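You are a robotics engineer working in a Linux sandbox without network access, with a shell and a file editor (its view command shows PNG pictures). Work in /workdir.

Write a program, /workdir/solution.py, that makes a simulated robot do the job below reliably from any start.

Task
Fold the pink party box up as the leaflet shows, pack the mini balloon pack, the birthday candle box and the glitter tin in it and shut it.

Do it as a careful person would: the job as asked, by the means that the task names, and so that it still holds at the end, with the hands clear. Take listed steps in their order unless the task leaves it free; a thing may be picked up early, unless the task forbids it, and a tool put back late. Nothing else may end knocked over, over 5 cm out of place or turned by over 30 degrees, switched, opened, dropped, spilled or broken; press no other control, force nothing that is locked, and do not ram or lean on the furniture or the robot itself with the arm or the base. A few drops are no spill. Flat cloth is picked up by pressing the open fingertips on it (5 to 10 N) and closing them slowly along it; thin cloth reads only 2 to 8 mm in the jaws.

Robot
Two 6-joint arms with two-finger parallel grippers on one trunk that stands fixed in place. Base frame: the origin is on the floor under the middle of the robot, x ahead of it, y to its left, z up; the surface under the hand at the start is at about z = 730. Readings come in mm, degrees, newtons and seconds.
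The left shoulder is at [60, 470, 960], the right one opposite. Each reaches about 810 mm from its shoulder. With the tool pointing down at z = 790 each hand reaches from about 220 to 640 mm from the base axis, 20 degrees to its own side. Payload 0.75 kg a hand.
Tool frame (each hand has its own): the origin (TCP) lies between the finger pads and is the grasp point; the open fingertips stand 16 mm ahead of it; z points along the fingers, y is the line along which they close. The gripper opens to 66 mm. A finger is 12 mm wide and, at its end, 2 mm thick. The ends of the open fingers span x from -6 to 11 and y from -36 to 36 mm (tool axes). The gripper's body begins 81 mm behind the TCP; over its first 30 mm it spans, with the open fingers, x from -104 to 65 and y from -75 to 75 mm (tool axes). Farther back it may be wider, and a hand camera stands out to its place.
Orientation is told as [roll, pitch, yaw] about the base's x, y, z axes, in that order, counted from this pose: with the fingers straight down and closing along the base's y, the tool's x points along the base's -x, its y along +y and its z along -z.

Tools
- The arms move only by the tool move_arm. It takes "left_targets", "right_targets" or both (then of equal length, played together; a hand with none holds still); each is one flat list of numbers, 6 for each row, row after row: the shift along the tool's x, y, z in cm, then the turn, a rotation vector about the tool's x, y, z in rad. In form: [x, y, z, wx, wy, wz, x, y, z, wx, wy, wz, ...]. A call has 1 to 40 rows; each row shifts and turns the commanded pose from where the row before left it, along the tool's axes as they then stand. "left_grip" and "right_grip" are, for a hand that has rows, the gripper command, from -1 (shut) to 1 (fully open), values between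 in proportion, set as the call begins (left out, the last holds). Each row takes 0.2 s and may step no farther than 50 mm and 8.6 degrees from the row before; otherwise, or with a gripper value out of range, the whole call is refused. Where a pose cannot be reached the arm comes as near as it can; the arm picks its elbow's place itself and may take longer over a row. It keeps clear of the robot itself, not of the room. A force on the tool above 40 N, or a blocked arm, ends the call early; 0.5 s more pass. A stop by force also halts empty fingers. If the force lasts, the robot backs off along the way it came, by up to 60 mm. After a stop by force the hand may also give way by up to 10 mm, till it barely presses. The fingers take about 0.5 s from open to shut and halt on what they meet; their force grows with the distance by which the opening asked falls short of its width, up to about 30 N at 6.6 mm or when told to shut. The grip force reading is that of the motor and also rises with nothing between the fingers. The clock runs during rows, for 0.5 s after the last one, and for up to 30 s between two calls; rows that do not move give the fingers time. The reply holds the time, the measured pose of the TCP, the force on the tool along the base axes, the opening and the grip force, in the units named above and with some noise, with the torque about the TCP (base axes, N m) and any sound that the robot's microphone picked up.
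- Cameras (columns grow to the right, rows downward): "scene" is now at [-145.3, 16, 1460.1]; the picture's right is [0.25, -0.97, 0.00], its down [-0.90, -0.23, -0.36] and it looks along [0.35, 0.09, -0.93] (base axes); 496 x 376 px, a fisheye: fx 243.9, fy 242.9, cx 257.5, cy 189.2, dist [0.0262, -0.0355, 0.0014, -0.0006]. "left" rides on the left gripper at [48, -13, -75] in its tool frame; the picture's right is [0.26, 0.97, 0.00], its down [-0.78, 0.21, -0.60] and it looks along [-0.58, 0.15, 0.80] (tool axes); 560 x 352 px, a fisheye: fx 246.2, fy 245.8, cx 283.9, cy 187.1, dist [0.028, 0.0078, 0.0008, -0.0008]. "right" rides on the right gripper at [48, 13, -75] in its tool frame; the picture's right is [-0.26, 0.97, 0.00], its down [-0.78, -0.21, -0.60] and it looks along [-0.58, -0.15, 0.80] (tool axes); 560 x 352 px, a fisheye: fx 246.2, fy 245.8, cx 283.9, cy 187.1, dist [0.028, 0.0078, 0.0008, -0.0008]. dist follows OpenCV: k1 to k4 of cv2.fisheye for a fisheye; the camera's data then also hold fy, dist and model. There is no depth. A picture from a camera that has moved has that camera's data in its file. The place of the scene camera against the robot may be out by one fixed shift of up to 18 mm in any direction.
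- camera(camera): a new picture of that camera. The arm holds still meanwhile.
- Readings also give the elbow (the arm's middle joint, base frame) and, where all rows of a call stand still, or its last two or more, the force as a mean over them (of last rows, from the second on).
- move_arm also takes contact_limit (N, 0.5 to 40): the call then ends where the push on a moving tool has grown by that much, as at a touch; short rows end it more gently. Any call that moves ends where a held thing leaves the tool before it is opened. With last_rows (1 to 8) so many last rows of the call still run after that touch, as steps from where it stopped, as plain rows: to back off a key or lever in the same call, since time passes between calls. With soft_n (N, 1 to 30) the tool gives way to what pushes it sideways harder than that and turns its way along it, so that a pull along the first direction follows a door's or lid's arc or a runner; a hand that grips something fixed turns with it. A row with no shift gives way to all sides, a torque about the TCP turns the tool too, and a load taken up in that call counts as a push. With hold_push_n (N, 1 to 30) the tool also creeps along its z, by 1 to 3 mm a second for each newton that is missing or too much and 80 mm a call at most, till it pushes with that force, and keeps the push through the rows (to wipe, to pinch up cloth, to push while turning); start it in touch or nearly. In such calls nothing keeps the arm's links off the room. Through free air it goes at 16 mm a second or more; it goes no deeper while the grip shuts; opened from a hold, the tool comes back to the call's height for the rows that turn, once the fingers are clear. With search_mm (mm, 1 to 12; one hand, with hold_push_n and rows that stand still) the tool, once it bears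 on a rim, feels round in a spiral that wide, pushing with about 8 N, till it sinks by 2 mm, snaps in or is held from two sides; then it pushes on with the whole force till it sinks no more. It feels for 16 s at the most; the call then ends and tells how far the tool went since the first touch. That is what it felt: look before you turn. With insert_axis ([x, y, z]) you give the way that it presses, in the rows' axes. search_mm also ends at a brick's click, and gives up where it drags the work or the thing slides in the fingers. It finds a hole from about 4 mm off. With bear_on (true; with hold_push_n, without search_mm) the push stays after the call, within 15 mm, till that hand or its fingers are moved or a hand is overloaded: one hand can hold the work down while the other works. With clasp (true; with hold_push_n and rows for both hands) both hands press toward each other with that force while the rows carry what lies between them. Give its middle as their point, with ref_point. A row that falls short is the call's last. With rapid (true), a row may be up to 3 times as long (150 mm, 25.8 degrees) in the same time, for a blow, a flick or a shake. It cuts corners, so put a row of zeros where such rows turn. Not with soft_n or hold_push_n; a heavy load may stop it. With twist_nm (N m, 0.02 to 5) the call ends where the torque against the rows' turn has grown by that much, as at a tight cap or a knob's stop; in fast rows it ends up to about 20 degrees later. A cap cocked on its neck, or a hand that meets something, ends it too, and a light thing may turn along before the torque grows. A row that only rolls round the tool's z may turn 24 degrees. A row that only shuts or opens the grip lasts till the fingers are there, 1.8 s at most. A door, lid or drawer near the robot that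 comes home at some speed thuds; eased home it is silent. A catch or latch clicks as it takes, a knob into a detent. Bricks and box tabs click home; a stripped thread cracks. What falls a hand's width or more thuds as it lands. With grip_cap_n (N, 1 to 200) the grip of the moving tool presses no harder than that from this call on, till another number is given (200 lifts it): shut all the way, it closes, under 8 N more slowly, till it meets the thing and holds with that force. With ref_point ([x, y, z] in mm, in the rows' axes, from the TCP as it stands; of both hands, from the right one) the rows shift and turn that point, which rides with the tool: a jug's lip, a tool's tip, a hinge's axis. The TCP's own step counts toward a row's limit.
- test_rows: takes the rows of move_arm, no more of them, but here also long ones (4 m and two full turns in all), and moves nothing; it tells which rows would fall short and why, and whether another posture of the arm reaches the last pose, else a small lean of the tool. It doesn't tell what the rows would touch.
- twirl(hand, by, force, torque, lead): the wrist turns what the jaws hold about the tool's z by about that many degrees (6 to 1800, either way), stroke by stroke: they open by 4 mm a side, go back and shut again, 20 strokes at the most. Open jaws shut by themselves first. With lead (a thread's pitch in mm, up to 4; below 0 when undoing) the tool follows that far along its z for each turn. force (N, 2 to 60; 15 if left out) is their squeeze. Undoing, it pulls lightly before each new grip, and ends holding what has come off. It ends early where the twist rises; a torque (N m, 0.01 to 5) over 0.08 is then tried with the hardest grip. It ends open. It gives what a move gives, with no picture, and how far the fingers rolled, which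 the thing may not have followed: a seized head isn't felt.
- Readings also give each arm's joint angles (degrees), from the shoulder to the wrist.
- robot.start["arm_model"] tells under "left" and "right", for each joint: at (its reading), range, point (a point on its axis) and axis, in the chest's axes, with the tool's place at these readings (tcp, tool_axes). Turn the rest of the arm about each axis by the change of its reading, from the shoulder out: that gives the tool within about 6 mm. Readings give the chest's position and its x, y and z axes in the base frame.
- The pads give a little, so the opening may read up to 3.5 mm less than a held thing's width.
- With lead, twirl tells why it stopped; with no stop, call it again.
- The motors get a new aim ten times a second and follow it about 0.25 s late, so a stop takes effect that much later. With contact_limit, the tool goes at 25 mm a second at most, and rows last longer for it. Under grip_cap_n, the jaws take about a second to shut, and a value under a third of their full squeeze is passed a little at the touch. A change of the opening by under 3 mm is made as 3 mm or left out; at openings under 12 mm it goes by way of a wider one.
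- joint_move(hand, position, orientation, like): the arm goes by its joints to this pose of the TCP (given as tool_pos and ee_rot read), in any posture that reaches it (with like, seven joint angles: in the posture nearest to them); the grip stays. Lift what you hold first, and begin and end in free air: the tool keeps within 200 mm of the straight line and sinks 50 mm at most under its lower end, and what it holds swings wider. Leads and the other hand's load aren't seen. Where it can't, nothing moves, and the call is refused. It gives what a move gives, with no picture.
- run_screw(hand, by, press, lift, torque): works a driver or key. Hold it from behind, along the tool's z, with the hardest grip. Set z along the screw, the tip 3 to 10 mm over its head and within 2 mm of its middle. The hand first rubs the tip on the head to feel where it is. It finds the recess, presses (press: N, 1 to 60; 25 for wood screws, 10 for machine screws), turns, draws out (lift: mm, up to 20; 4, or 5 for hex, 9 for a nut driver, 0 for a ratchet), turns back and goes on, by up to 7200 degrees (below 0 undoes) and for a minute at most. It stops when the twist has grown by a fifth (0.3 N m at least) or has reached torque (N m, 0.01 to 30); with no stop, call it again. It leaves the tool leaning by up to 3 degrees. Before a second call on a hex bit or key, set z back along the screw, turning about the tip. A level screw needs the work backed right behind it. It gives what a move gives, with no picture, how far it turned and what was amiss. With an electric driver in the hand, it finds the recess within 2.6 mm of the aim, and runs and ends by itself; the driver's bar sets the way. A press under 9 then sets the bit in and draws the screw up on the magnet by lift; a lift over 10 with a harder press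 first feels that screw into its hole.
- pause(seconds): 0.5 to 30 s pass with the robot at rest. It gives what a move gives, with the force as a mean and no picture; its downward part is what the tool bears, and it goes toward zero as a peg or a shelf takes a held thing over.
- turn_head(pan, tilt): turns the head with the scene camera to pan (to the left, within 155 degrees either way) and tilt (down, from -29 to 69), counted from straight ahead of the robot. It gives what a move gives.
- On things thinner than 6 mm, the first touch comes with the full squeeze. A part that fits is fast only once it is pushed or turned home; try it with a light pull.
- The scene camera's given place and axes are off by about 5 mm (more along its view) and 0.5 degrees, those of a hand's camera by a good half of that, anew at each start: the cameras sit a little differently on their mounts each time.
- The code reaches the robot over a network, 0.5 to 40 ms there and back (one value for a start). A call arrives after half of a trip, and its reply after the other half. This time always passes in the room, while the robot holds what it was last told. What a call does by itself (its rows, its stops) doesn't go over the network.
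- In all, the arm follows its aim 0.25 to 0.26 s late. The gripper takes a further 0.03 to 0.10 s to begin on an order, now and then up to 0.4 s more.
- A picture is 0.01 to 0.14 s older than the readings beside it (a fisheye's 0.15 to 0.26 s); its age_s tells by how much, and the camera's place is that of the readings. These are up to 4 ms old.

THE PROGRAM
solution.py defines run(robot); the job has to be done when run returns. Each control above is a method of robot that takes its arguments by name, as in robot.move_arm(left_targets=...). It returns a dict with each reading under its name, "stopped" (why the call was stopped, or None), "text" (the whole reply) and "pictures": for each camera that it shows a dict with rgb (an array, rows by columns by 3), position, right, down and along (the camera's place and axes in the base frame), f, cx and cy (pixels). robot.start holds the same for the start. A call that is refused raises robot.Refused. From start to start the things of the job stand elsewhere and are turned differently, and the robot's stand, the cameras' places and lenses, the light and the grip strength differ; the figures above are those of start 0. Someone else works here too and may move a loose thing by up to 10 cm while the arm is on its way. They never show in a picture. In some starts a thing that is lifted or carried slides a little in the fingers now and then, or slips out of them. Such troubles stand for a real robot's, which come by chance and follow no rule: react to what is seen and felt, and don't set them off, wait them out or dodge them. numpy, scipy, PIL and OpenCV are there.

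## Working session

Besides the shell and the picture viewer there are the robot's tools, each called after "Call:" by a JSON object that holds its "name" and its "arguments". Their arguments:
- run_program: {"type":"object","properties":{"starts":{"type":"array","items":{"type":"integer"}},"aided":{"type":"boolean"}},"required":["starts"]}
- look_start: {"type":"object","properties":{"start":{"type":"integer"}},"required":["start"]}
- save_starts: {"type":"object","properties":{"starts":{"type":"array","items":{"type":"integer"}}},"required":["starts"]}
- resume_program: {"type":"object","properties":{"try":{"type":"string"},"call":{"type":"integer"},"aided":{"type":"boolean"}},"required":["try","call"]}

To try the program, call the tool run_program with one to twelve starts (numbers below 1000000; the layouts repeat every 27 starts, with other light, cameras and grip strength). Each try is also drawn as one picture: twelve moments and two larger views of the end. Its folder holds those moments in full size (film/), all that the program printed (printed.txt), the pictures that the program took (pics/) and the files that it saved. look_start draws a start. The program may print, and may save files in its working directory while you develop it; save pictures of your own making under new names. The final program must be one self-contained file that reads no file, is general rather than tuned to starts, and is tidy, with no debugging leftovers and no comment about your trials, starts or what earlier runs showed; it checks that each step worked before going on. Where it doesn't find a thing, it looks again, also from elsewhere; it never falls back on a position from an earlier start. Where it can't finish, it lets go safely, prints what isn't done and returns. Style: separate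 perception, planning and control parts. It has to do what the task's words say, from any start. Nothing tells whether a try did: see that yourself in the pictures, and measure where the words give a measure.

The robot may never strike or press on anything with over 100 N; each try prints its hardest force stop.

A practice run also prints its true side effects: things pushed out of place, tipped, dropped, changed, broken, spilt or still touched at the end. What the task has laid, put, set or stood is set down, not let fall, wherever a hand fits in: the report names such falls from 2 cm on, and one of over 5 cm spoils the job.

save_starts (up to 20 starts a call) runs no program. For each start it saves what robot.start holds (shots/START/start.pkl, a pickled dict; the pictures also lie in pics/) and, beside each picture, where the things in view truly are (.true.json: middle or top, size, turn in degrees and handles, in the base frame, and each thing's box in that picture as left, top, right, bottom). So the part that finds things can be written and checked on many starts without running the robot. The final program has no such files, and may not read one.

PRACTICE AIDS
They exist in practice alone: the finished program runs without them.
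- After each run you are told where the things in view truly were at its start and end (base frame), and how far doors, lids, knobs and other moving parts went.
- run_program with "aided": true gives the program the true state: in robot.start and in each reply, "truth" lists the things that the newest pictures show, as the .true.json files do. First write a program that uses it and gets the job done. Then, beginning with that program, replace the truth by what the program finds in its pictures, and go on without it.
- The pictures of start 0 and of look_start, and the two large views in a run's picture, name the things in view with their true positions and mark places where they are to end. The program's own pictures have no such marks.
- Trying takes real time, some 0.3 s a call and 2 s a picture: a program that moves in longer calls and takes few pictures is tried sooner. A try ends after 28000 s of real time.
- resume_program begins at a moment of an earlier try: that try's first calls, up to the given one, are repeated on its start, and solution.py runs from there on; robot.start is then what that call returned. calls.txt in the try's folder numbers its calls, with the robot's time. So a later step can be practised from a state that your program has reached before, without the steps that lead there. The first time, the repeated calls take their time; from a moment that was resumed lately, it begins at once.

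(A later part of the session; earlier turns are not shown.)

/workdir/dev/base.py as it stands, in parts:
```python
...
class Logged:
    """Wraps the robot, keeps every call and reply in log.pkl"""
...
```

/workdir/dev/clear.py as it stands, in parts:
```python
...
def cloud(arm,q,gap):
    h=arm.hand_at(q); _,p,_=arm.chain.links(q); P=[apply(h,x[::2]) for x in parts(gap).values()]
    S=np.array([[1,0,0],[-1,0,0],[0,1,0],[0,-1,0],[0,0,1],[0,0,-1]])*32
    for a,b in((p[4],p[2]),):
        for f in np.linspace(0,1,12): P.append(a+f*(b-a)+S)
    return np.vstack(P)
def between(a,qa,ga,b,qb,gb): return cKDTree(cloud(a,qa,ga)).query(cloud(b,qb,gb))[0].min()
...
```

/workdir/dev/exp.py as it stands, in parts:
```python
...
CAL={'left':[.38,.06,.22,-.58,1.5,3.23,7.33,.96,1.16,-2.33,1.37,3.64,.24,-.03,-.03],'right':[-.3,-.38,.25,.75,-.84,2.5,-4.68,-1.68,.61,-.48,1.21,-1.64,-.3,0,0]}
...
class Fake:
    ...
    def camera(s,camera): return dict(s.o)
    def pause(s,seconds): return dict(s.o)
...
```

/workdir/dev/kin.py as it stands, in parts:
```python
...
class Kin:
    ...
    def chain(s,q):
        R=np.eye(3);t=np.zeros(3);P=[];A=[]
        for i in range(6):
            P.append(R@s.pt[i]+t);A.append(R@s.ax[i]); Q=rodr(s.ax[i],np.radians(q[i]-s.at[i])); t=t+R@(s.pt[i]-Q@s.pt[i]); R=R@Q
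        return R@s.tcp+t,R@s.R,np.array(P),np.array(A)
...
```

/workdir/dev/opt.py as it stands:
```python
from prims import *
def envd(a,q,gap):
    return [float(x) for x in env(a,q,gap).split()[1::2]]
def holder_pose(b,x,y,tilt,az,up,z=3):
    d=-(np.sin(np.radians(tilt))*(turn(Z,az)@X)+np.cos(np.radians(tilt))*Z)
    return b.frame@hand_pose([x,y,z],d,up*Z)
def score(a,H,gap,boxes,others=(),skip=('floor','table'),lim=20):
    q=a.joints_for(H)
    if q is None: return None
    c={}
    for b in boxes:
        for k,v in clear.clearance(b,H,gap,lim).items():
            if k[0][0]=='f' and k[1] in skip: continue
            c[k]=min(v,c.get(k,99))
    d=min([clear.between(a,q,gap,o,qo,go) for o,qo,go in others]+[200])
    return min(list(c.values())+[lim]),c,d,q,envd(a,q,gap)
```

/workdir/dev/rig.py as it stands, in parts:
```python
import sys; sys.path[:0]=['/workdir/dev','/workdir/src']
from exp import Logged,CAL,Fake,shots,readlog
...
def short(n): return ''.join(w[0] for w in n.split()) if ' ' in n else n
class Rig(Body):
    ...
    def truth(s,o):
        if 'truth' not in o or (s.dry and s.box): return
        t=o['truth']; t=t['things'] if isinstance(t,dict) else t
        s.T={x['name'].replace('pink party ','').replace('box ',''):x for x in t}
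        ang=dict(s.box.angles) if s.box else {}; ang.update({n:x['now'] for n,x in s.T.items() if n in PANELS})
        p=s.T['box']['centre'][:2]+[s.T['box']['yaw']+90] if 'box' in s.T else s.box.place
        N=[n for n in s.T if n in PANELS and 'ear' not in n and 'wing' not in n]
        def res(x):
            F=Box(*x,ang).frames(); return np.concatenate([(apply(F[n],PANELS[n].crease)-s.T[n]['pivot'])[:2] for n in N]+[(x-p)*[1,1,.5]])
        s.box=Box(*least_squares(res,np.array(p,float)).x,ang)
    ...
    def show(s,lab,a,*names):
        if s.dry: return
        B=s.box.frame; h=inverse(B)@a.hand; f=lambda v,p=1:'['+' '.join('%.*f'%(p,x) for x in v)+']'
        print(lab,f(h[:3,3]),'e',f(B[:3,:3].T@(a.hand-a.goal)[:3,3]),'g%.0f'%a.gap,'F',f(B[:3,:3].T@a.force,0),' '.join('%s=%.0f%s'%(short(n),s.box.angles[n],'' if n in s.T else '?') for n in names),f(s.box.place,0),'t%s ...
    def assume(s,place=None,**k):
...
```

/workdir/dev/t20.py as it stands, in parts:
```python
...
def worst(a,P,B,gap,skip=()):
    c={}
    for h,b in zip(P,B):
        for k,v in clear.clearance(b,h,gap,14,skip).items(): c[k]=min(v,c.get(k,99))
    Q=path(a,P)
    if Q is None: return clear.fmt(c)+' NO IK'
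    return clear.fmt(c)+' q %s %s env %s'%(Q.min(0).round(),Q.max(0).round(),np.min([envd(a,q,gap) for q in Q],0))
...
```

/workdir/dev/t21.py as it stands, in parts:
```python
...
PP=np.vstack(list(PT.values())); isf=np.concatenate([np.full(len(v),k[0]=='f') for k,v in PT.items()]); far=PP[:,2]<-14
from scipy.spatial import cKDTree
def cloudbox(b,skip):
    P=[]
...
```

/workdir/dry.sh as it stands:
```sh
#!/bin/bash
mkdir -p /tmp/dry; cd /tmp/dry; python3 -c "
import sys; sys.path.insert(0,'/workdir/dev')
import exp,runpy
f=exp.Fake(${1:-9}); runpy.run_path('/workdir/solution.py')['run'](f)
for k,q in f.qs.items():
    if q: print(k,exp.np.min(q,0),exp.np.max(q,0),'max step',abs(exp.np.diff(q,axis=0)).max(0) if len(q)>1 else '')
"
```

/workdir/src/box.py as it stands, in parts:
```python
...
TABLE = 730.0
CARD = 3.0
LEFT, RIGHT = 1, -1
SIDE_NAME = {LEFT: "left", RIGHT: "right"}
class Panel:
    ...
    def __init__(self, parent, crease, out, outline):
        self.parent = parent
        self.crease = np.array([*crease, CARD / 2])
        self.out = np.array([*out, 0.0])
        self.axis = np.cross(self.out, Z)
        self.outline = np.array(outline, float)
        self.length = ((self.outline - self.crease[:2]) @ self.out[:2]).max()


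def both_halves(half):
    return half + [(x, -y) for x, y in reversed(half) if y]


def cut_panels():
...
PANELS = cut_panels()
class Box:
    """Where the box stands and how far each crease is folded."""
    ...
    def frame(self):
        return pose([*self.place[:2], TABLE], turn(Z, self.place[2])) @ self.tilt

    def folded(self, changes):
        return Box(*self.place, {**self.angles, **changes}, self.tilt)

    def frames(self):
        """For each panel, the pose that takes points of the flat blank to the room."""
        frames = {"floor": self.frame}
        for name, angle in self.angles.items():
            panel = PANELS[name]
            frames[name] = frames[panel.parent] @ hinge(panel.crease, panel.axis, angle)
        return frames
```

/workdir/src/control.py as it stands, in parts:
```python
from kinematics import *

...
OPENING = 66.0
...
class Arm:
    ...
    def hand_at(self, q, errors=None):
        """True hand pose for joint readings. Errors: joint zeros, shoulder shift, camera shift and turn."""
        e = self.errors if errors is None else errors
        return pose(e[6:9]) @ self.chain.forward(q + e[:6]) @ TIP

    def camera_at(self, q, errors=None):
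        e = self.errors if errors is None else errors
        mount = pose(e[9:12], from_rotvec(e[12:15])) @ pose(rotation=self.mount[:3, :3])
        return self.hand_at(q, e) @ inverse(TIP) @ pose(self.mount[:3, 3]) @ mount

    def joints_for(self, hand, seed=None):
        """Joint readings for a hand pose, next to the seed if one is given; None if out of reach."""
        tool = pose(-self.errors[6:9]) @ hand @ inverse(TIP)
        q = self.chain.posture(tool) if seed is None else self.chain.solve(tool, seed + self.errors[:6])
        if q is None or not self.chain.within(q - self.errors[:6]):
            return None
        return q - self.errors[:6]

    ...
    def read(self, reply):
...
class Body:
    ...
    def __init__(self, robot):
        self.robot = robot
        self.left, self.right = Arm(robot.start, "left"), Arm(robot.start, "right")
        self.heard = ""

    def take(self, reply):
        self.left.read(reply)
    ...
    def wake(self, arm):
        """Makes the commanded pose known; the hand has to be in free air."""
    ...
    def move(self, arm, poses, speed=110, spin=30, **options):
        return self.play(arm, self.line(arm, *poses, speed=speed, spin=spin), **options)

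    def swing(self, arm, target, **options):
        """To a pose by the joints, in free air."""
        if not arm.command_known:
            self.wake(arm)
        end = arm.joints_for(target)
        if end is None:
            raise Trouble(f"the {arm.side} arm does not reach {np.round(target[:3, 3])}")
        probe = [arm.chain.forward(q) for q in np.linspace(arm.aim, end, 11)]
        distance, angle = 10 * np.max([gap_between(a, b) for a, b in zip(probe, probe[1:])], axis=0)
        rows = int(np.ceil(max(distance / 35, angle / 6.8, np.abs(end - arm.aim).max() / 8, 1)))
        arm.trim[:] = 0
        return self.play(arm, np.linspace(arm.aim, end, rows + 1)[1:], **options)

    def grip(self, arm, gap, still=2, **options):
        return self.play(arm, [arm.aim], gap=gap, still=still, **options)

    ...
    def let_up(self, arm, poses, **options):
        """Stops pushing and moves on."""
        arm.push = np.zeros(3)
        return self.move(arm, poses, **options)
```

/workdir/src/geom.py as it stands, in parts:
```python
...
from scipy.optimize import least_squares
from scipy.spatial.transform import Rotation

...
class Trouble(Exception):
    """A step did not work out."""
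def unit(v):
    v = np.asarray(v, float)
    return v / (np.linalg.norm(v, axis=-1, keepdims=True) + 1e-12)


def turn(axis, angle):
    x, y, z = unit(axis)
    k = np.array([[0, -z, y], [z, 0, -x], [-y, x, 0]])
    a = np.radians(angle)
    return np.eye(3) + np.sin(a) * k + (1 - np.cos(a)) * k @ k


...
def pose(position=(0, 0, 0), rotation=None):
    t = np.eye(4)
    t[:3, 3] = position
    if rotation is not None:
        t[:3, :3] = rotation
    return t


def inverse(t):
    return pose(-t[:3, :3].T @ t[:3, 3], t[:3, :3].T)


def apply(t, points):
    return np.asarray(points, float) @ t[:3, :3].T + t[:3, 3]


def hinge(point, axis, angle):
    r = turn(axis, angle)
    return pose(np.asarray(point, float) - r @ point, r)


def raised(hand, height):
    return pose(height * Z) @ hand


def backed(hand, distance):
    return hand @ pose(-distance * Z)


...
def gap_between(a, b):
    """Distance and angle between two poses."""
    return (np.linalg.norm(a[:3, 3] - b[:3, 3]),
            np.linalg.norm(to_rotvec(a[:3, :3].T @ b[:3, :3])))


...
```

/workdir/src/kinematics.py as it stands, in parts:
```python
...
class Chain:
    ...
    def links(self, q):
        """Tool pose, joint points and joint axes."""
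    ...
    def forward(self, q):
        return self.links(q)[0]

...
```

```bash
cd /workdir; cat > src/plan.py <<'E'
from box import *

# ---------------------------------------------------------------------------
# Planning: hand poses for the moves that fold the box
# ---------------------------------------------------------------------------


def hand_pose(point, pointing, camera):
    """The fingers point along `pointing`; the small camera is on the side of `camera`."""
    z = unit(pointing)
    y = unit(np.cross(z, camera))
    return pose(point, np.column_stack([np.cross(y, z), y, z]))


def slant(side, outward, ahead=0.0):
    """Downward; the wrist stands out to one side of the box and towards its lid by these angles."""
    return -unit([np.tan(np.radians(ahead)), side * np.tan(np.radians(outward)), 1])


def pitched(x, angle, height=0.0):
    """The blank raised, with its lid end turned up about the line across it at x."""
    return pose(height * Z) @ hinge([x, 0, 0], Y, -angle)


def lever_stance(box, name, along, camera):
    """One fingertip inside a flap's crease, the other beyond its edge: the hand's pose, the first one's inset, the span."""
    panel = PANELS[name]
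    angle = np.radians(box.angles[name])
    reach, height = panel.length * np.cos(angle), panel.length * np.sin(angle)
    inset = max(min(9, 0.55 * (65.3 - reach)), min(16, 60 - reach))
    pivot = panel.crease - panel.out * inset + panel.axis * along + CARD / 2 * Z
    hand = box.frame @ pose(pivot, turn(panel.axis, -2.65)) @ hand_pose(panel.out * 65.3 / 2, -Z, camera)
    return hand, inset, inset + reach - 0.09 * height


def wall_grip(box, angle):
    """The front wall pinched from its edge, as it stands at that angle."""
    return box.folded({"front wall": angle}).frames()["front wall"] @ hand_pose([-72.5, 30, CARD / 2], X, Y)


def flap_grip(box, y):
    """The right side flap pinched from its end."""
    return box.frame @ hand_pose([-5, -y, CARD / 2], Y, -X)


def back_grip(box):
    """The back wall pinched from its left upper corner."""
    return box.frames()["back wall"] @ hand_pose([96.5, 71, CARD / 2], turn(Z, -41) @ -Y, X)


def hold_down(box, side):
    """Both fingertips on a flat outer wall."""
    return box.frame @ hand_pose([0, side * 118, CARD + 1], slant(side, 22), side * Y)


EAR_STANCE = {
    (LEFT, "front"): ((28, 36), (12, 2), (-85, -85)),
    (LEFT, "back"): ((38, 42), (3, -23), (130, 122)),
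    (RIGHT, "front"): ((18, 28), (14, 2), (-10, -10)),
    (RIGHT, "back"): ((20, 24), (-26, -22), (9, 45)),
}


def ear_push(box, side, end, angle, away=0.0):
    """Shut fingertips on the outer face of an ear that is folded by `angle`."""
    name = f"{SIDE_NAME[side]} {end} ear"
    outward, ahead, spin = (np.interp(angle, [0, 140], ends) for ends in EAR_STANCE[side, end])
    clear = np.interp(angle, [0, 70], [9, 4]) + away
    point = apply(box.folded({name: angle}).frames()[name], [65.5 if end == "back" else -65.5, side * 116, -clear])
    axes = box.frame[:3, :3]
    return hand_pose(point, axes @ slant(side, outward, ahead), axes @ turn(Z, side * spin) @ X)


def rolled(box, side, outer, fold):
    """The box with a side wall raised by `outer` and folded over at its top by `fold`."""
    name = SIDE_NAME[side]
    top = np.interp(fold, [0, 90, 180], [0, 20, 90])
    return box.folded({name + " outer wall": outer, name + " wall top": top, name + " inner wall": fold - top})


def roll_push(box, side, outer, fold, gap, outward=0.0, away=0.0):
    """Open jaws; the finger that is nearer to the box pushes the inner wall, first by its edge, then on its face."""
    inner = rolled(box, side, outer, fold).frames()[SIDE_NAME[side] + " inner wall"]
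    pointing = box.frame[:3, :3] @ slant(side, outward)
    hand = hand_pose((0, 0, 0), pointing, box.frame[:3, 0])
    across = hand[:3, 1] * np.sign(hand[:3, 1] @ box.frame[:3, 1] * side)
    if outer + fold < 113 - outward:
        tip = apply(inner, [-14, side * 199, 0]) + 12 * pointing + (5.5 + away) * across
    else:
        tip = apply(inner, [-14, side * 186, -1])
    return pose(tip + across * gap / 2) @ hand
E
cat > src/steps.py <<'E'
from control import *
from plan import *

# ---------------------------------------------------------------------------
# The job, step by step
# ---------------------------------------------------------------------------

WORKPLACE = np.array([345.0, 158.0, 0.0])
SETTING_TIME = 8.0


class Job(Body):

    def note(self, label, arm, *names):
        pass

    def wait(self, seconds):
        self.take(self.robot.pause(seconds=seconds))

    def arm_at(self, side):
        return self.left if side == LEFT else self.right

    def let_go(self, arm, gap=44, distance=70):
        here = arm.goal
        self.let_up(arm, [here, here, backed(here, distance)], gap=gap, grip_cap_n=200)

    def park(self, arm):
        where = [330, 330, 1010] if arm is self.left else [330, -150, 1000]
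        self.swing(arm, hand_pose(where, -Z, -X))

    def lever(self, name, along, camera, top):
        """Raises a flap: the jaws squeeze between its edge and the card inside its crease, and the hand rolls."""
        arm, panel, axes = self.left, PANELS[name], self.box.frame[:3, :3]
        start = np.radians(self.box.angles[name])
        stance, inset, span = lever_stance(self.box, name, along, camera)
        inner = -np.sign(stance[:3, 1] @ axes @ panel.out)
        self.swing(arm, raised(stance, 45 + panel.length * np.sin(start)), gap=OPENING, grip_cap_n=200)
        self.press(arm, stance, 20)
        arm.aim, arm.trim[:], arm.push_point = arm.joints.copy(), 0, np.array([1.2, inner * 32, 0])
        self.move(arm, [pose(axes @ panel.out * ((65.3 - span) / 2 + 1)) @ arm.goal], gap=0, grip_cap_n=13, still=6)
        hand, tip = arm.hand, np.array([1.2, inner * arm.gap / 2, 0])
        arm.aim, arm.trim[:], arm.push_point = arm.joints.copy(), 0, tip

        def at(roll):
            shift = inner * inset * (np.cos(start) - np.cos(start + np.radians(1.1 * roll))) / 2
            return hinge(apply(hand, tip), axes @ panel.axis, roll) @ hand @ pose([0, shift, 0])
        if start < 0.15:
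            self.move(arm, [at(1.1)], still=1)
        self.move(arm, [at(r) for r in np.linspace(0, top, 11)[1:]], spin=40, still=2, grip_cap_n=10)
        self.move(arm, [at(top - r) for r in (6, 12, 18)], spin=40)
        self.let_up(arm, [raised(arm.goal, h) for h in (6, 14, 60)], gap=OPENING, grip_cap_n=200)
        self.look({name: 0.6 * (np.degrees(start) + 1.1 * top) - 8})
        self.note("lever", arm, name)

    def raise_front_wall(self):
        """Pinches the wall and folds it far over, so that it springs back to about upright. Keeps hold of it."""
        arm = self.left
        grip = wall_grip(self.box, 85)
        self.swing(arm, raised(grip, 70), gap=60)
        self.move(arm, [raised(grip, -1)])
        self.move(arm, [grip], gap=0, grip_cap_n=200, still=3)
        self.move(arm, [wall_grip(self.box, a) for a in np.linspace(85, 141, 8)[1:]], spin=25)
        self.wait(SETTING_TIME)
        self.move(arm, [wall_grip(self.box, a) for a in np.linspace(141, 85, 8)[1:]], spin=25)
        self.box = self.box.folded({"front wall": 82})
        self.note("front", arm, "front wall")

    def hand_over(self):
        """The left hand lifts the front of the blank and the right one takes it by its right flap."""
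        left, right, start, angles = self.left, self.right, self.box.place, self.box.angles

        def lifted(f):
            place = start + (np.array([340, 150, 0]) - start) * np.clip(1.4 * f - 0.4, 0, 1)
            return Box(*place, angles, pitched(255, -30 * min(1, 1.5 * f)))
        self.move(left, [wall_grip(lifted(f), 85) for f in np.linspace(0, 1, 9)[1:]], speed=70, spin=20)
        self.box = lifted(1)
        grip = flap_grip(self.box, 132)
        self.swing(right, backed(grip, 110), gap=56)
        self.move(right, [grip])
        self.grip(right, 0, still=3)
        self.note("flap", right, "right outer wall")
        self.let_go(left, 40, 60)

    def take_back_wall(self):
        """The right hand holds the blank out and the left one takes it by its back wall."""
        left, right = self.left, self.right
        box = self.box = Box(330, 60, 22, self.box.angles, pitched(-5, 22, 190))
        grip, hold = back_grip(box), flap_grip(box, 132)
        self.swing(left, raised(backed(grip, 130), 30), gap=56)
        self.move(right, [hinge(hold[:3, 3], box.frame[:3, 0], 4.5) @ hold], spin=25)
        self.move(left, [backed(grip, 90), grip])
        self.grip(left, 0, still=3)
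        self.note("back", left, "back wall")

    def crease_right_flap(self):
        """Before it lets go, the right hand bends the end of its flap up."""
        right, box = self.right, self.box
        grip = flap_grip(box, 157)
        self.grip(right, 20)
        self.move(right, [grip])
        self.grip(right, 0, still=3)
        bent = [hinge(apply(grip, 13 * Z), -box.frame[:3, 0], a) @ grip for a in np.linspace(0, 115, 13)]
        self.move(right, bent[1:], spin=35, speed=150)
        self.move(right, bent[-2:5:-1], spin=35)
        self.let_go(right, 40)
        self.box = box.folded({"right wall top": 4, "right inner wall": 48})
        self.park(right)

    def raise_back_wall(self):
        """Sets the blank down by its back wall and folds that far over."""
        arm, landing, folding = self.left, np.array([335.0, 170, 18]), np.array([362.0, 205, 6])

        def at(angle, place, height=1.0):
            return raised(back_grip(Box(*place, {"back wall": angle})), height)
        self.move(arm, [at(36, landing - [18, 0, 0], 62)], speed=90)
        self.move(arm, [at(38, landing - [5, 0, 0], 30), at(44, landing, 3)], speed=50)
        self.move(arm, [at(a, landing + (folding - landing) * min(1, (a - 44) / 60))
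                        for a in np.linspace(44, 138, 16)[1:]], spin=25)
        self.wait(SETTING_TIME)
        self.move(arm, [at(a, folding) for a in np.linspace(138, 86, 8)[1:]], spin=25)
        self.move(arm, [at(84, WORKPLACE)], speed=70)
        self.let_go(arm, 40)
        self.box = Box(*WORKPLACE, self.box.angles)
        self.look({"back wall": 78})
        self.note("back", arm, "back wall", "front wall")

    def hold(self, side):
        """That side's hand holds the blank down on the table."""
        arm, stance = self.arm_at(side), hold_down(self.box, side)
        self.swing(arm, backed(stance, 90), gap=60)
        height = self.press(arm, stance, 20)
        self.note("hold %.1f" % height, arm)

    def fold_ear(self, side, end):
        arm, name = self.arm_at(side), f"{SIDE_NAME[side]} {end} ear"
        start = ear_push(self.box, side, end, 0, away=9)
        self.swing(arm, backed(start, 85), gap=0)
        self.move(arm, [start])
        self.note("by", arm, name)
        for part in np.linspace(0, 145, 13)[1:].reshape(3, 4):
            self.move(arm, [ear_push(self.box, side, end, a) for a in part], speed=60)
            self.note("ear", arm, name, end + " wall")
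        self.wait(SETTING_TIME)
        path = [ear_push(self.box, side, end, a, away=2) for a in np.linspace(145, 75, 6)[1:]]
        self.move(arm, path + [backed(path[-1], 85)], speed=80)
        self.look({name: 84})
        self.note("off", arm, name, end + " wall")
E
cat > dev/job.py <<'E'
"""Job with start-9 calibration and the true state"""
import sys; sys.path[:0]=['/workdir/dev','/workdir/src']
from rig import *
from steps import *
from opt import envd
class Dev(Job):
    def __init__(s,robot,place=None,**ang):
        s.dry=isinstance(robot,Fake); s.T={}; super().__init__(Logged(robot)); s.true=None; s.worst={}
        for a in(s.left,s.right): a.errors=np.array(CAL[a.side],float)
        s.truth(robot.start if s.dry else s.robot.camera(camera='scene')); s.box=s.true
        if s.dry and place: s.box=s.true=Box(*place,{k.replace('_',' '):v for k,v in ang.items()})
        elif ang: s.box=s.true=s.true.folded({k.replace('_',' '):v for k,v in ang.items() if k.replace('_',' ') not in s.T})
    def truth(s,o):
        if 'truth' not in o or (s.dry and s.true): return
        t=o['truth']; t=t['things'] if isinstance(t,dict) else t
        s.T={x['name'].replace('pink party ','').replace('box ',''):x for x in t}
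        ang=dict(s.true.angles) if s.true else {}; ang.update({n:x['now'] for n,x in s.T.items() if n in PANELS})
        p=s.T['box']['centre'][:2]+[s.T['box']['yaw']+90] if 'box' in s.T else s.true.place
        N=[n for n in s.T if n in PANELS and 'ear' not in n and 'wing' not in n]
        def res(x):
            F=Box(*x,ang).frames(); return np.concatenate([(apply(F[n],PANELS[n].crease)-s.T[n]['pivot'])[:2] for n in N]+[(x-p)*[1,1,.5]])
        s.true=Box(*least_squares(res,np.array(p,float)).x,ang)
    def take(s,o):
        super().take(o); s.truth(o); t=o.get('text','')
        if o.get('stopped'): print('STOP',o['stopped'][:110])
        for w in('click','thud','crack','out of reach'):
            if w in t: print('HEARD',t[max(0,t.find(w)-40):t.find(w)+100].replace('\n',' '))
        return o
    def shot(s,cam):
        o=s.robot.camera(camera=cam); s.truth(o); A={a.side:a for a in(s.left,s.right)}
        s.robot.note('shot',cam=cam,hands={n:a.hand for n,a in A.items()},cams={n:a.camera_at(a.joints) for n,a in A.items()},gaps={n:a.gap for n,a in A.items()},joints={n:a.joints for n,a in A.items()},box=(s.true.place,s.true.angles))
    def look(s,expected={}):
        s.box=s.box.folded(expected)
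        if s.dry: return
        s.shot('scene'); s.box=Box(*s.true.place,{**s.box.angles,**{n:x['now'] for n,x in s.T.items() if n in PANELS}})
    def press(s,a,c,f,point=(0,0,0)):
        if not s.dry: return super().press(a,c,f,point)
        s.move(a,[c]); return 0
    def glide(s,a,t,away=9*Z,**k):
        return s.move(a,[t],**k) if s.dry else super().glide(a,t,away,**k)
    def play(s,a,path,gap=None,**k):
        if s.dry:
            o=s.right if a is s.left else s.left; g=a.gap if gap is None else gap
            for q in list(path)[::2]:
                e=envd(a,q,g); W=clear.cloud(a,q,g)
                for n,v in zip(('stand','plat','board','arms','q5','lim'),e+[clear.between(a,q,g,o,o.aim,o.gap),abs(q[4]),min((q-a.chain.limits[:,0]).min(),(a.chain.limits[:,1]-q).min())]):
                    s.worst[n]=min(v,s.worst.get(n,999))
        return super().play(a,path,gap=gap,**k)
    def note(s,lab,a,*names):
        if s.dry:
            print(lab,a.side[0],' '.join('%s %.0f'%kv for kv in s.worst.items() if kv[1]<30)); s.worst={}; return
        if any(n not in s.T for n in names) or True: s.shot('scene')
        B=s.true.frame; h=inverse(B)@a.hand; f=lambda v,p=0:'['+' '.join('%.*f'%(p,x) for x in v)+']'
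        print(lab,f(h[:3,3]),'e',f(B[:3,:3].T@(a.hand-a.goal)[:3,3]),'g%.1f'%a.gap,'F',f(B[:3,:3].T@a.force),' '.join('%s=%.0f%s'%(short(n),s.true.angles[n],'' if n in s.T else '?') for n in names),f(s.true.place),'t%s'%s.T.get('box',{}).get('tilt'))
E
cat > solution.py <<'E'
import sys; sys.path.insert(0,'/workdir/dev')
from job import *
def run(robot):
    g=Dev(robot); L,R=g.left,g.right
    g.lever('left inner wall',-20,-X,57)
    g.lever('front wall',30,Y,57); g.lever('front wall',30,Y,52)
    g.raise_front_wall(); g.hand_over(); g.take_back_wall(); g.crease_right_flap(); g.raise_back_wall()
    g.hold(LEFT); g.fold_ear(RIGHT,'back'); g.fold_ear(RIGHT,'front')
E
grep -h "lift(g,L,'left inner" runs/03*/solution.py | head -3; ./dry.sh 9
```

```text
    lift(g,L,'left inner wall',20,-X,top=50,hold=100)
lever l q5 22 lim 25
lever l plat 15 q5 22 lim 22
lever l plat 20 q5 23 lim 21
front l q5 26 lim 21
flap r board 25 lim 21
back l board 29 lim 21
back l stand 27 lim 24
hold 0.0 l q5 24
by r q5 29 lim 21
ear r board 23 q5 28 lim 18
ear r board 29 q5 28 lim 19
ear r lim 14
off r q5 28 lim 15
by r lim 22
ear r board 26 lim 18
ear r lim 16
ear r lim 15
off r lim 15
left [  -2.     7.3   71.   -39.4   22.2 -121.2] [ 48.   53.  149.6 144.4  99.7 126. ] max step [3.5 5.4 5.7 6.9 6.7 8.5]
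right [  24.2    4.4   59.   -34.    27.2 -152.9] [ 66.1  58.7 115.9 125.8  94.3  51.5] max step [3.1 4.7 5.5 9.4 5.6 9.6]
```

```bash
cd /workdir; sed -i "s/'left inner wall',-20,-X,57/'left inner wall',20,-X,55/" solution.py; ./dry.sh 9 | head -3
```

```text
lever l q5 27 lim 27
lever l plat 15 q5 22 lim 22
lever l plat 20 q5 23 lim 21
```

Call:
{"name": "run_program", "arguments": {"starts": [9], "aided": true}}

```text
start 9: the program ran to its end; ended at 191 s after 101 calls; force stops 2, the hardest at 40 N; side effects: none; picture: runs/043_start9/film.png
truly, at the start (base frame, mm): pink party box middle [358.0, 220.0, 731.0], turned -92.0 degrees; mini balloon pack middle [347.0, -141.0, 747.0], turned 90.0 degrees; pink party box inside top [362.0, 220.0, 733.0], turned -92.0 degrees; birthday candle box middle [517.0, -151.0, 747.0], turned 83.0 degrees; glitter tin middle [432.0, -146.0, 747.0], turned 86.0 degrees; pink party box back wall middle [437.0, 218.0, 731.0], turned to -0.0 degrees (shut 90.0, open 0.0); pink party box right back ear middle [433.0, 116.0, 731.0], turned to 0.0 degrees (shut 90.0, open 0.0); pink party box front wall middle [280.0, 222.0, 731.0], turned to 0.0 degrees (shut 90.0, open 0.0); pink party box right outer wall middle [355.0, 109.0, 731.0], turned to -0.0 degrees (shut 90.0, open 0.0); pink party box left back ear middle [439.0, 320.0, 731.0], turned to 0.0 degrees (shut 90.0, open 0.0); pink party box left outer wall middle [362.0, 331.0, 731.0], turned to -0.0 degrees (shut 90.0, open 0.0); pink party box lid middle [515.0, 215.0, 731.0], turned to -0.0 degrees (shut 90.0, open 0.0); pink party box right wall top middle [354.0, 78.0, 731.0], turned to -0.0 degrees (shut 90.0, open 0.0); pink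 party box right front ear middle [278.0, 120.0, 731.0], turned to -0.0 degrees (shut 90.0, open 0.0); pink party box left wall top middle [362.0, 362.0, 731.0], turned to -0.0 degrees (shut 90.0, open 0.0); pink party box right lid wing middle [513.0, 124.0, 731.0], turned to 0.0 degrees (shut 90.0, open 0.0)
truly, at the end (base frame, mm): pink party box middle [322.0, 159.0, 731.0], turned -77.0 degrees; mini balloon pack middle [347.0, -141.0, 747.0], turned 90.0 degrees; pink party box inside top [326.0, 160.0, 733.0], turned -77.0 degrees; birthday candle box middle [517.0, -151.0, 747.0], turned 83.0 degrees; glitter tin middle [432.0, -146.0, 747.0], turned 86.0 degrees; pink party box left back ear middle [361.0, 273.0, 754.0], turned to -0.2 degrees (shut 90.0, open 0.0); pink party box left outer wall middle [297.0, 267.0, 732.0], turned to 0.7 degrees (shut 90.0, open 0.0); pink party box left wall top middle [290.0, 297.0, 732.0], turned to 1.2 degrees (shut 90.0, open 0.0); pink party box right inner wall middle [359.0, 4.0, 757.0], turned to 8.2 degrees (shut 90.0, open 0.0); pink party box left inner wall middle [284.0, 323.0, 745.0], turned to 25.3 degrees (shut 90.0, open 0.0); pink party box left lid wing middle [398.0, 271.0, 826.0], turned to 5.8 degrees (shut 90.0, open 0.0); pink party box right wall top middle [355.0, 22.0, 734.0], turned to 44.1 degrees (shut 90.0, open 0.0); pink party box right front ear middle [290.0, 46.0, 757.0], turned to 0.7 degrees (shut 90.0, open 0.0); pink party box back wall middle [385.0, 174.0, 756.0], turned to 61.8 degrees (shut 90.0, open 0.0); pink party box right outer wall middle [348.0, 51.0, 731.0], turned to -0.0 degrees (shut 90.0, open 0.0); pink party box left front ear middle [243.0, 245.0, 757.0],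 turned to -1.1 degrees (shut 90.0, open 0.0)
truly, parts that move: pink party box back wall turns from 90 (shut) to 0 (open) degrees: -0 at the start, -0.3 to 135.2 on the way, 61.8 at the end; pink party box right back ear turns from 90 (shut) to 0 (open) degrees: 0 at the start, -17.3 to 0.9 on the way, -4.5 at the end; pink party box front wall turns from 90 (shut) to 0 (open) degrees: 0 at the start, 0 to 139.5 on the way, 77.7 at the end; pink party box right outer wall turns from 90 (shut) to 0 (open) degrees: -0 at the start, -5.8 to 2.7 on the way, -0 at the end; pink party box left back ear turns from 90 (shut) to 0 (open) degrees: 0 at the start, -1.5 to 0.6 on the way, -0.2 at the end; pink party box left outer wall turns from 90 (shut) to 0 (open) degrees: -0 at the start, -5.5 to 0.8 on the way, 0.7 at the end; pink party box lid turns from 90 (shut) to 0 (open) degrees: -0 at the start, -0 to 1 on the way, 1 at the end; pink party box right wall top turns from 90 (shut) to 0 (open) degrees: -0 at the start, -0.2 to 91.4 on the way, 44.1 at the end
lever [21 168 77] e [-1 4 -1] g66.0 F [-1 1 -6] liw=26 [358 224 -1] t0
lever [-75 29 81] e [-3 0 0] g66.0 F [1 0 -6] fw=28 [357 225 -2] t0
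lever [-71 28 75] e [-4 -2 -1] g65.7 F [-1 -1 -7] fw=59 [355 224 -0] t0
front [-54 30 25] e [1 -1 2] g1.8 F [3 -4 3] fw=85 [356 225 0] t0
flap [-7 -128 131] e [-1 2 0] g1.8 F [-5 -5 4] row=-0 [374 148 1] t31
back [89 75 227] e [-1 -1 -2] g2.1 F [-1 2 3] bw=-0 [332 54 23] t22
back [60 128 90] e [-3 -2 -2] g40.2 F [5 -2 -6] bw=77 fw=81 [342 152 0] t0
hold 1.5 [73 123 5] e [2 -1 -0] g60.3 F [-4 6 21]  [311 130 17] t0
by [80 -124 23] e [8 -3 12] g0.0 F [-12 -10 12] rbe=-17 [312 130 17] t1
ear [37 -102 20] e [1 -0 -0] g0.0 F [9 9 -7] rbe=-4 bw=44? [311 130 17] t0
ear [30 -71 22] e [-1 -0 -1] g0.0 F [-8 -10 4] rbe=-4 bw=59 [311 130 17] t0
ear [47 -48 19] e [-2 1 -1] g0.0 F [-11 -10 4] rbe=-4 bw=59 [311 130 17] t0
off [-9 -105 95] e [0 1 -0] g0.0 F [8 9 -5] rbe=-4 bw=59? [311 130 17] t0
by [-46 -126 40] e [27 -9 28] g0.0 F [-6 -15 27] rfe=6 [311 130 17] t1
STOP stopped in row 5 (right hand): the force on the tool passed its limit at 40 N (the readings are from after the
ear [-25 -127 33] e [0 0 0] g0.0 F [3 0 0] rfe=3 fw=81? [313 132 18] t0
STOP stopped in row 6 (right hand): the force on the tool passed its limit at 40 N (the readings are from after the
ear [-21 -126 30] e [0 0 0] g0.0 F [2 -0 2] rfe=2 fw=81? [324 156 15] t0
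ear [-44 -83 14] e [-0 -2 -5] g0.0 F [11 10 -7] rfe=1 fw=78 [323 159 13] t0
off [-22 -158 92] e [-2 -2 -6] g0.0 F [8 6 -4] rfe=1 fw=78? [322 159 13] t0
```

```bash
cd /workdir; cat > src/room.py <<'E'
from kinematics import *
from box import *

# ---------------------------------------------------------------------------
# Planning: room for the arms
# ---------------------------------------------------------------------------


def lofted(sections, spacing):
    """Points on the skin of a body given by its cross sections (z, x from, x to, y from, y to)."""
    points = []
    for a, b in zip(sections, sections[1:]):
        for z, x0, x1, y0, y1 in np.linspace(a, b, int(abs(a[0] - b[0]) / spacing) + 2):
            xs, ys = (np.linspace(lo, hi, int((hi - lo) / spacing) + 2) for lo, hi in ((x0, x1), (y0, y1)))
            points += [(x, y, z) for x in xs for y in ys if x in (x0, x1) or y in (y0, y1)]
    return np.array(points)


FINGER = lofted([(0, -3.5, 6, 0, 2), (-20, -11, 11, 1.7, 10), (-60, -26, 22, 5, 24), (-88, -31, 25, 6, 28)], 10)
PALM = np.vstack([lofted(part, 14) for part in (
    [(-88, -24, 15, -76, 76), (-116, -24, 15, -76, 76)],
    [(-95, 15, 63, -25, 25), (-118, 15, 63, -25, 25)],
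    [(-110, -40, 25, -20, 20), (-160, -40, 25, -25, 25), (-245, -32, 32, -32, 32)],
    [(-113, -105, -75, -24, 24), (-145, -120, -40, -24, 24), (-163, -100, -40, -24, 24)])])


def hand_points(gap):
    finger = FINGER + [0, gap / 2, 0]
    return np.vstack([finger, finger * [1, -1, 1], PALM])


def arm_points(arm, q, gap):
    """Points on the hand and the forearm."""
    joints = arm.chain.links(q)[1]
    forearm = np.linspace(joints[4], joints[2], 12)[:, None] + 32 * np.vstack([np.eye(3), -np.eye(3)])
    return np.vstack([apply(arm.hand_at(q), hand_points(gap)), forearm.reshape(-1, 3)])


def box_points(box):
    return np.vstack([apply(frame, PANELS[name].grid) for name, frame in box.frames().items()])


def room_left(points):
    """How far points stay from the table, the robot's own platform, the leaflet, the goods and the shelf."""
    x, y, h = points[:, 0], points[:, 1], points[:, 2] - TABLE

    def outside(*distances):
        return np.linalg.norm(np.maximum(distances, 0), axis=0).min()
    return min(h.min(), outside(x - 177, h - 107), outside(490 + 0.3 * h - x, 350 - y, h - 230),
               outside(y - 8, h - 26), outside(560 - x, y + 330))


def free_way(arm, other, box, end, gap, margin=22.0):
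    """Joint positions to pass on the way to `end`: the first of some ways that keeps clear, or else the clearest."""
    things = cKDTree(box_points(box))
    neighbour = cKDTree(arm_points(other, other.aim, other.gap))

    def clearance(q):
        points = arm_points(arm, q, gap)
        return min(things.query(points, distance_upper_bound=60)[0].min(), room_left(points),
                   neighbour.query(points, distance_upper_bound=80)[0].min() - 15)

    def above(q, height, back):
        return arm.joints_for(raised(backed(arm.hand_at(q), back), height), q)

    wanted = min(margin, clearance(arm.aim) - 2, clearance(end) - 2)
    ways = [[end]]
    for height, back in ((60, 0), (0, 60), (60, 60), (130, 0), (130, 60), (200, 0)):
        first, last = above(arm.aim, height, back), above(end, height, back)
        ways += [[first, end], [last, end], [first, last, end]]
    best = -np.inf, [end]
    for way in ways:
        if any(q is None for q in way):
            continue
        least = np.inf
        for a, b in zip([arm.aim] + way, way):
            for q in np.linspace(a, b, int(np.abs(b - a).max() / 4) + 3)[1:]:
                least = min(least, clearance(q))
                if least < best[0]:
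                    break
        if least >= wanted:
            return way
        if least > best[0]:
            best = least, way
    return best[1]
E
python3 - <<'E'
s=open('src/geom.py').read()
s=s.replace("from scipy.spatial.transform import Rotation","from scipy.spatial import cKDTree\nfrom scipy.spatial.transform import Rotation")
open('src/geom.py','w').write(s)
s=open('src/box.py').read()
s=s.replace("""@ self.out[:2]).max()
""","""@ self.out[:2]).max()
        low, high = self.outline.min(0), self.outline.max(0)
        xs, ys = (np.linspace(a, b, int((b - a) / 6) + 2) for a, b in zip(low, high))
        contour = self.outline.astype(np.float32)
        self.grid = np.array([(x, y, CARD / 2) for x in xs for y in ys
                              if cv2.pointPolygonTest(contour, (x, y), True) > -1.5])
""")
open('src/box.py','w').write(s)
s=open('src/control.py').read()
a=s.index("    def swing("); b=s.index("    def grip(")
s=s[:a]+'''    def swing(self, arm, target, gap=None, **options):
        """To a pose by the joints, round what stands in the way."""
        if not arm.command_known:
            self.wake(arm)
        end = arm.joints_for(target)
        if end is None:
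            raise Trouble(f"the {arm.side} arm does not reach {np.round(target[:3, 3])}")
        other = self.right if arm is self.left else self.left
        path = [arm.aim]
        for stop in free_way(arm, other, self.box, end, max(arm.gap, gap or 0)):
            probe = [arm.chain.forward(q) for q in np.linspace(path[-1], stop, 11)]
            distance, angle = 10 * np.max([gap_between(a, b) for a, b in zip(probe, probe[1:])], axis=0)
            rows = int(np.ceil(max(distance / 35, angle / 6.8, np.abs(stop - path[-1]).max() / 8, 1)))
            path += list(np.linspace(path[-1], stop, rows + 1)[1:])
        arm.trim[:] = 0
        return self.play(arm, path[1:], gap=gap, **options)

'''+s[b:]
s=s.replace("from kinematics import *","from room import *").replace('        self.heard = ""\n','        self.heard = ""\n        self.box = None\n')
open('src/control.py','w').write(s)
s=open('dev/job.py').read()
s=s.replace("    def note(s,","""    def swing(s,a,t,**k):
        import control,time
        if not s.dry: return super().swing(a,t,**k)
        P=[]; old=s.play; s.play=lambda a,path,**kk:(P.extend(path),old(a,path,**kk))[1]; t0=time.time(); r=super().swing(a,t,**k); del s.play
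        T=cKDTree(box_points(s.box)); s.worst['swing']=min(s.worst.get('swing',99),min(T.query(arm_points(a,q,a.gap))[0].min() for q in P)); return r
    def note(s,""")
open('dev/job.py','w').write(s)
E
time ./dry.sh 9; grep -n "" runs/043_start9/calls.txt | sed -n '62,80p' | cut -d: -f2 | tr '\n' ';'
```

```text
lever l q5 27 lim 27
lever l plat 15 q5 22 lim 22
lever l plat 20 q5 23 lim 21 swing 30
front l q5 26 lim 21
flap r board 25 lim 21
back l board 29 lim 21 swing 0
back l stand 27 lim 24 swing 28
hold 0.0 l q5 24 swing 26
by r q5 29 lim 21
ear r board 23 q5 28 lim 18
ear r board 29 q5 28 lim 19
ear r lim 14
off r q5 28 lim 15
by r lim 22
ear r board 26 lim 18
ear r lim 16
ear r lim 15
off r lim 15
left [  -4.     7.3   71.   -40.8   22.2 -121.2] [ 48.   53.  149.6 144.4  99.7 126. ] max step [3.6 5.4 5.6 7.2 6.7 9.3]
right [  24.2    4.4   59.   -34.    27.2 -152.9] [ 66.1  58.7 115.9 125.8  94.3  51.5] max step [3.1 4.7 5.5 9.4 5.6 9.6]
62 113.9 s move_arm;63 120.5 s move_arm;64 129.0 s pause;65 132.3 s move_arm;66 133.7 s move_arm;67 135.6 s move_arm;68 135.6 s camera;69 135.6 s camera;70 141.8 s move_arm;71 143.5 s move_arm;72 144.4 s move_arm;73 145.1 s move_arm;74 145.9 s move_arm;75 145.9 s camera;76 151.8 s move_arm;77 153.1 s move_arm;78 153.2 s camera;79 154.9 s move_arm;80 154.9 s camera;
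real	0m4.163s
user	0m3.921s
sys	0m0.188s
```

```bash
cd /workdir; python3 - <<'E'
s=open('src/steps.py').read()
s=s.replace("box = self.box = Box(330, 60, 22,","box = Box(330, 60, 22,").replace("""@ hold], spin=25)
""","""@ hold], spin=25)
        self.box = box
""")
open('src/steps.py','w').write(s)
E
./dry.sh 9 | sed -n 6p; cat > solution.py <<'E'
import sys; sys.path.insert(0,'/workdir/dev')
from job import *
def run(robot):
    g=Dev(robot,(342,152,0),front_wall=81,back_wall=77,left_inner_wall=26,right_wall_top=44,right_inner_wall=8); L,R=g.left,g.right
    g.hold(LEFT); g.fold_ear(RIGHT,'back'); g.fold_ear(RIGHT,'front')
E
```

```text
back l board 29 lim 21 swing 23
```

Call:
{"name": "resume_program", "arguments": {"try": "runs/043_start9", "call": 67, "aided": true}}

```text
start 9: the program ran to its end; ended at 191 s after 35 calls; force stops 1, the hardest at 40 N; side effects: partybox left side is still touched; picture: runs/044_start9/film.png
truly, at the start (base frame, mm): pink party box middle [358.0, 220.0, 731.0], turned -92.0 degrees; mini balloon pack middle [347.0, -141.0, 747.0], turned 90.0 degrees; pink party box inside top [362.0, 220.0, 733.0], turned -92.0 degrees; birthday candle box middle [517.0, -151.0, 747.0], turned 83.0 degrees; glitter tin middle [432.0, -146.0, 747.0], turned 86.0 degrees; pink party box back wall middle [437.0, 218.0, 731.0], turned to -0.0 degrees (shut 90.0, open 0.0); pink party box right back ear middle [433.0, 116.0, 731.0], turned to 0.0 degrees (shut 90.0, open 0.0); pink party box front wall middle [280.0, 222.0, 731.0], turned to 0.0 degrees (shut 90.0, open 0.0); pink party box right outer wall middle [355.0, 109.0, 731.0], turned to -0.0 degrees (shut 90.0, open 0.0); pink party box left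 back ear middle [439.0, 320.0, 731.0], turned to 0.0 degrees (shut 90.0, open 0.0); pink party box left outer wall middle [362.0, 331.0, 731.0], turned to -0.0 degrees (shut 90.0, open 0.0); pink party box lid middle [515.0, 215.0, 731.0], turned to -0.0 degrees (shut 90.0, open 0.0); pink party box right wall top middle [354.0, 78.0, 731.0], turned to -0.0 degrees (shut 90.0, open 0.0); pink party box right front ear middle [278.0, 120.0, 731.0], turned to -0.0 degrees (shut 90.0, open 0.0); pink party box left wall top middle [362.0, 362.0, 731.0], turned to -0.0 degrees (shut 90.0, open 0.0); pink party box right lid wing middle [513.0, 124.0, 731.0], turned to 0.0 degrees (shut 90.0, open 0.0)
truly, at the end (base frame, mm): pink party box middle [345.0, 155.0, 732.0], turned -91.0 degrees; mini balloon pack middle [347.0, -141.0, 747.0], turned 90.0 degrees; pink party box inside top [349.0, 155.0, 733.0], turned -91.0 degrees; birthday candle box middle [517.0, -151.0, 747.0], turned 83.0 degrees; glitter tin middle [432.0, -146.0, 747.0], turned 86.0 degrees; pink party box left outer wall middle [346.0, 266.0, 731.0], turned to -0.0 degrees (shut 90.0, open 0.0); pink party box left wall top middle [347.0, 297.0, 732.0], turned to 1.0 degrees (shut 90.0, open 0.0); pink party box left inner wall middle [347.0, 324.0, 743.0], turned to 25.3 degrees (shut 90.0, open 0.0); pink party box left front ear middle [285.0, 257.0, 756.0], turned to -16.4 degrees (shut 90.0, open 0.0); pink party box left back ear middle [419.0, 257.0, 747.0], turned to -0.2 degrees (shut 90.0, open 0.0); pink party box right inner wall middle [344.0, -4.0, 758.0], turned to 8.2 degrees (shut 90.0, open 0.0); pink party box right front ear middle [289.0, 53.0, 757.0], turned to -0.6 degrees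 (shut 90.0, open 0.0); pink party box right wall top middle [344.0, 14.0, 735.0], turned to 44.1 degrees (shut 90.0, open 0.0); pink party box right outer wall middle [344.0, 44.0, 732.0], turned to 0.7 degrees (shut 90.0, open 0.0); pink party box front wall middle [290.0, 156.0, 758.0], turned to 82.2 degrees (shut 90.0, open 0.0); pink party box right back ear middle [417.0, 52.0, 747.0], turned to -1.4 degrees (shut 90.0, open 0.0)
truly, parts that move: pink party box back wall turns from 90 (shut) to 0 (open) degrees: -0 at the start, -0.3 to 135.2 on the way, 36.6 at the end; pink party box right back ear turns from 90 (shut) to 0 (open) degrees: 0 at the start, -4.1 to 0.9 on the way, -1.4 at the end; pink party box front wall turns from 90 (shut) to 0 (open) degrees: 0 at the start, 0 to 139.5 on the way, 82.2 at the end; pink party box right outer wall turns from 90 (shut) to 0 (open) degrees: -0 at the start, -5.8 to 2.7 on the way, 0.7 at the end; pink party box left back ear turns from 90 (shut) to 0 (open) degrees: 0 at the start, -1.5 to 0.6 on the way, -0.2 at the end; pink party box left outer wall turns from 90 (shut) to 0 (open) degrees: -0 at the start, -0.3 to 0.7 on the way, -0 at the end; pink party box lid turns from 90 (shut) to 0 (open) degrees: -0 at the start, -0 to 0.7 on the way, 0.4 at the end; pink party box right wall top turns from 90 (shut) to 0 (open) degrees: -0 at the start, -0.2 to 91.4 on the way, 44.1 at the end
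hold 1.6 [1 118 5] e [2 -1 -0] g60.3 F [-6 5 22]  [343 151 0] t0
by [84 -123 16] e [11 -8 5] g0.0 F [-6 -11 6] rbe=-4 [343 151 0] t0
ear [32 -107 20] e [1 0 0] g0.0 F [7 11 -6] rbe=-1 bw=19? [343 151 0] t0
ear [18 -81 22] e [0 -2 -1] g0.0 F [-5 -12 3] rbe=-1 bw=37 [343 151 0] t0
ear [27 -53 20] e [-2 -0 -1] g0.0 F [-6 -14 4] rbe=-1 bw=37 [343 151 0] t0
off [-10 -124 95] e [1 0 -0] g0.0 F [6 11 -4] rbe=-1 bw=37? [344 150 0] t0
STOP stopped in row 4 (right hand): the force on the tool passed its limit at 40 N (the readings are from after the
by [-53 -128 39] e [0 0 0] g0.0 F [7 7 -1] rfe=-2 [344 151 -0] t0
ear [-24 -121 22] e [7 -5 3] g0.0 F [-5 -9 2] rfe=-1 fw=96 [345 156 -1] t0
ear [-26 -86 22] e [-8 1 1] g0.0 F [-7 -12 4] rfe=-1 fw=82 [345 156 -1] t0
ear [-38 -59 18] e [-8 0 -1] g0.0 F [-5 -11 4] rfe=-1 fw=82 [345 156 -1] t0
off [-18 -133 99] e [-7 1 1] g0.0 F [6 11 -4] rfe=-1 fw=82 [345 155 -1] t0
```

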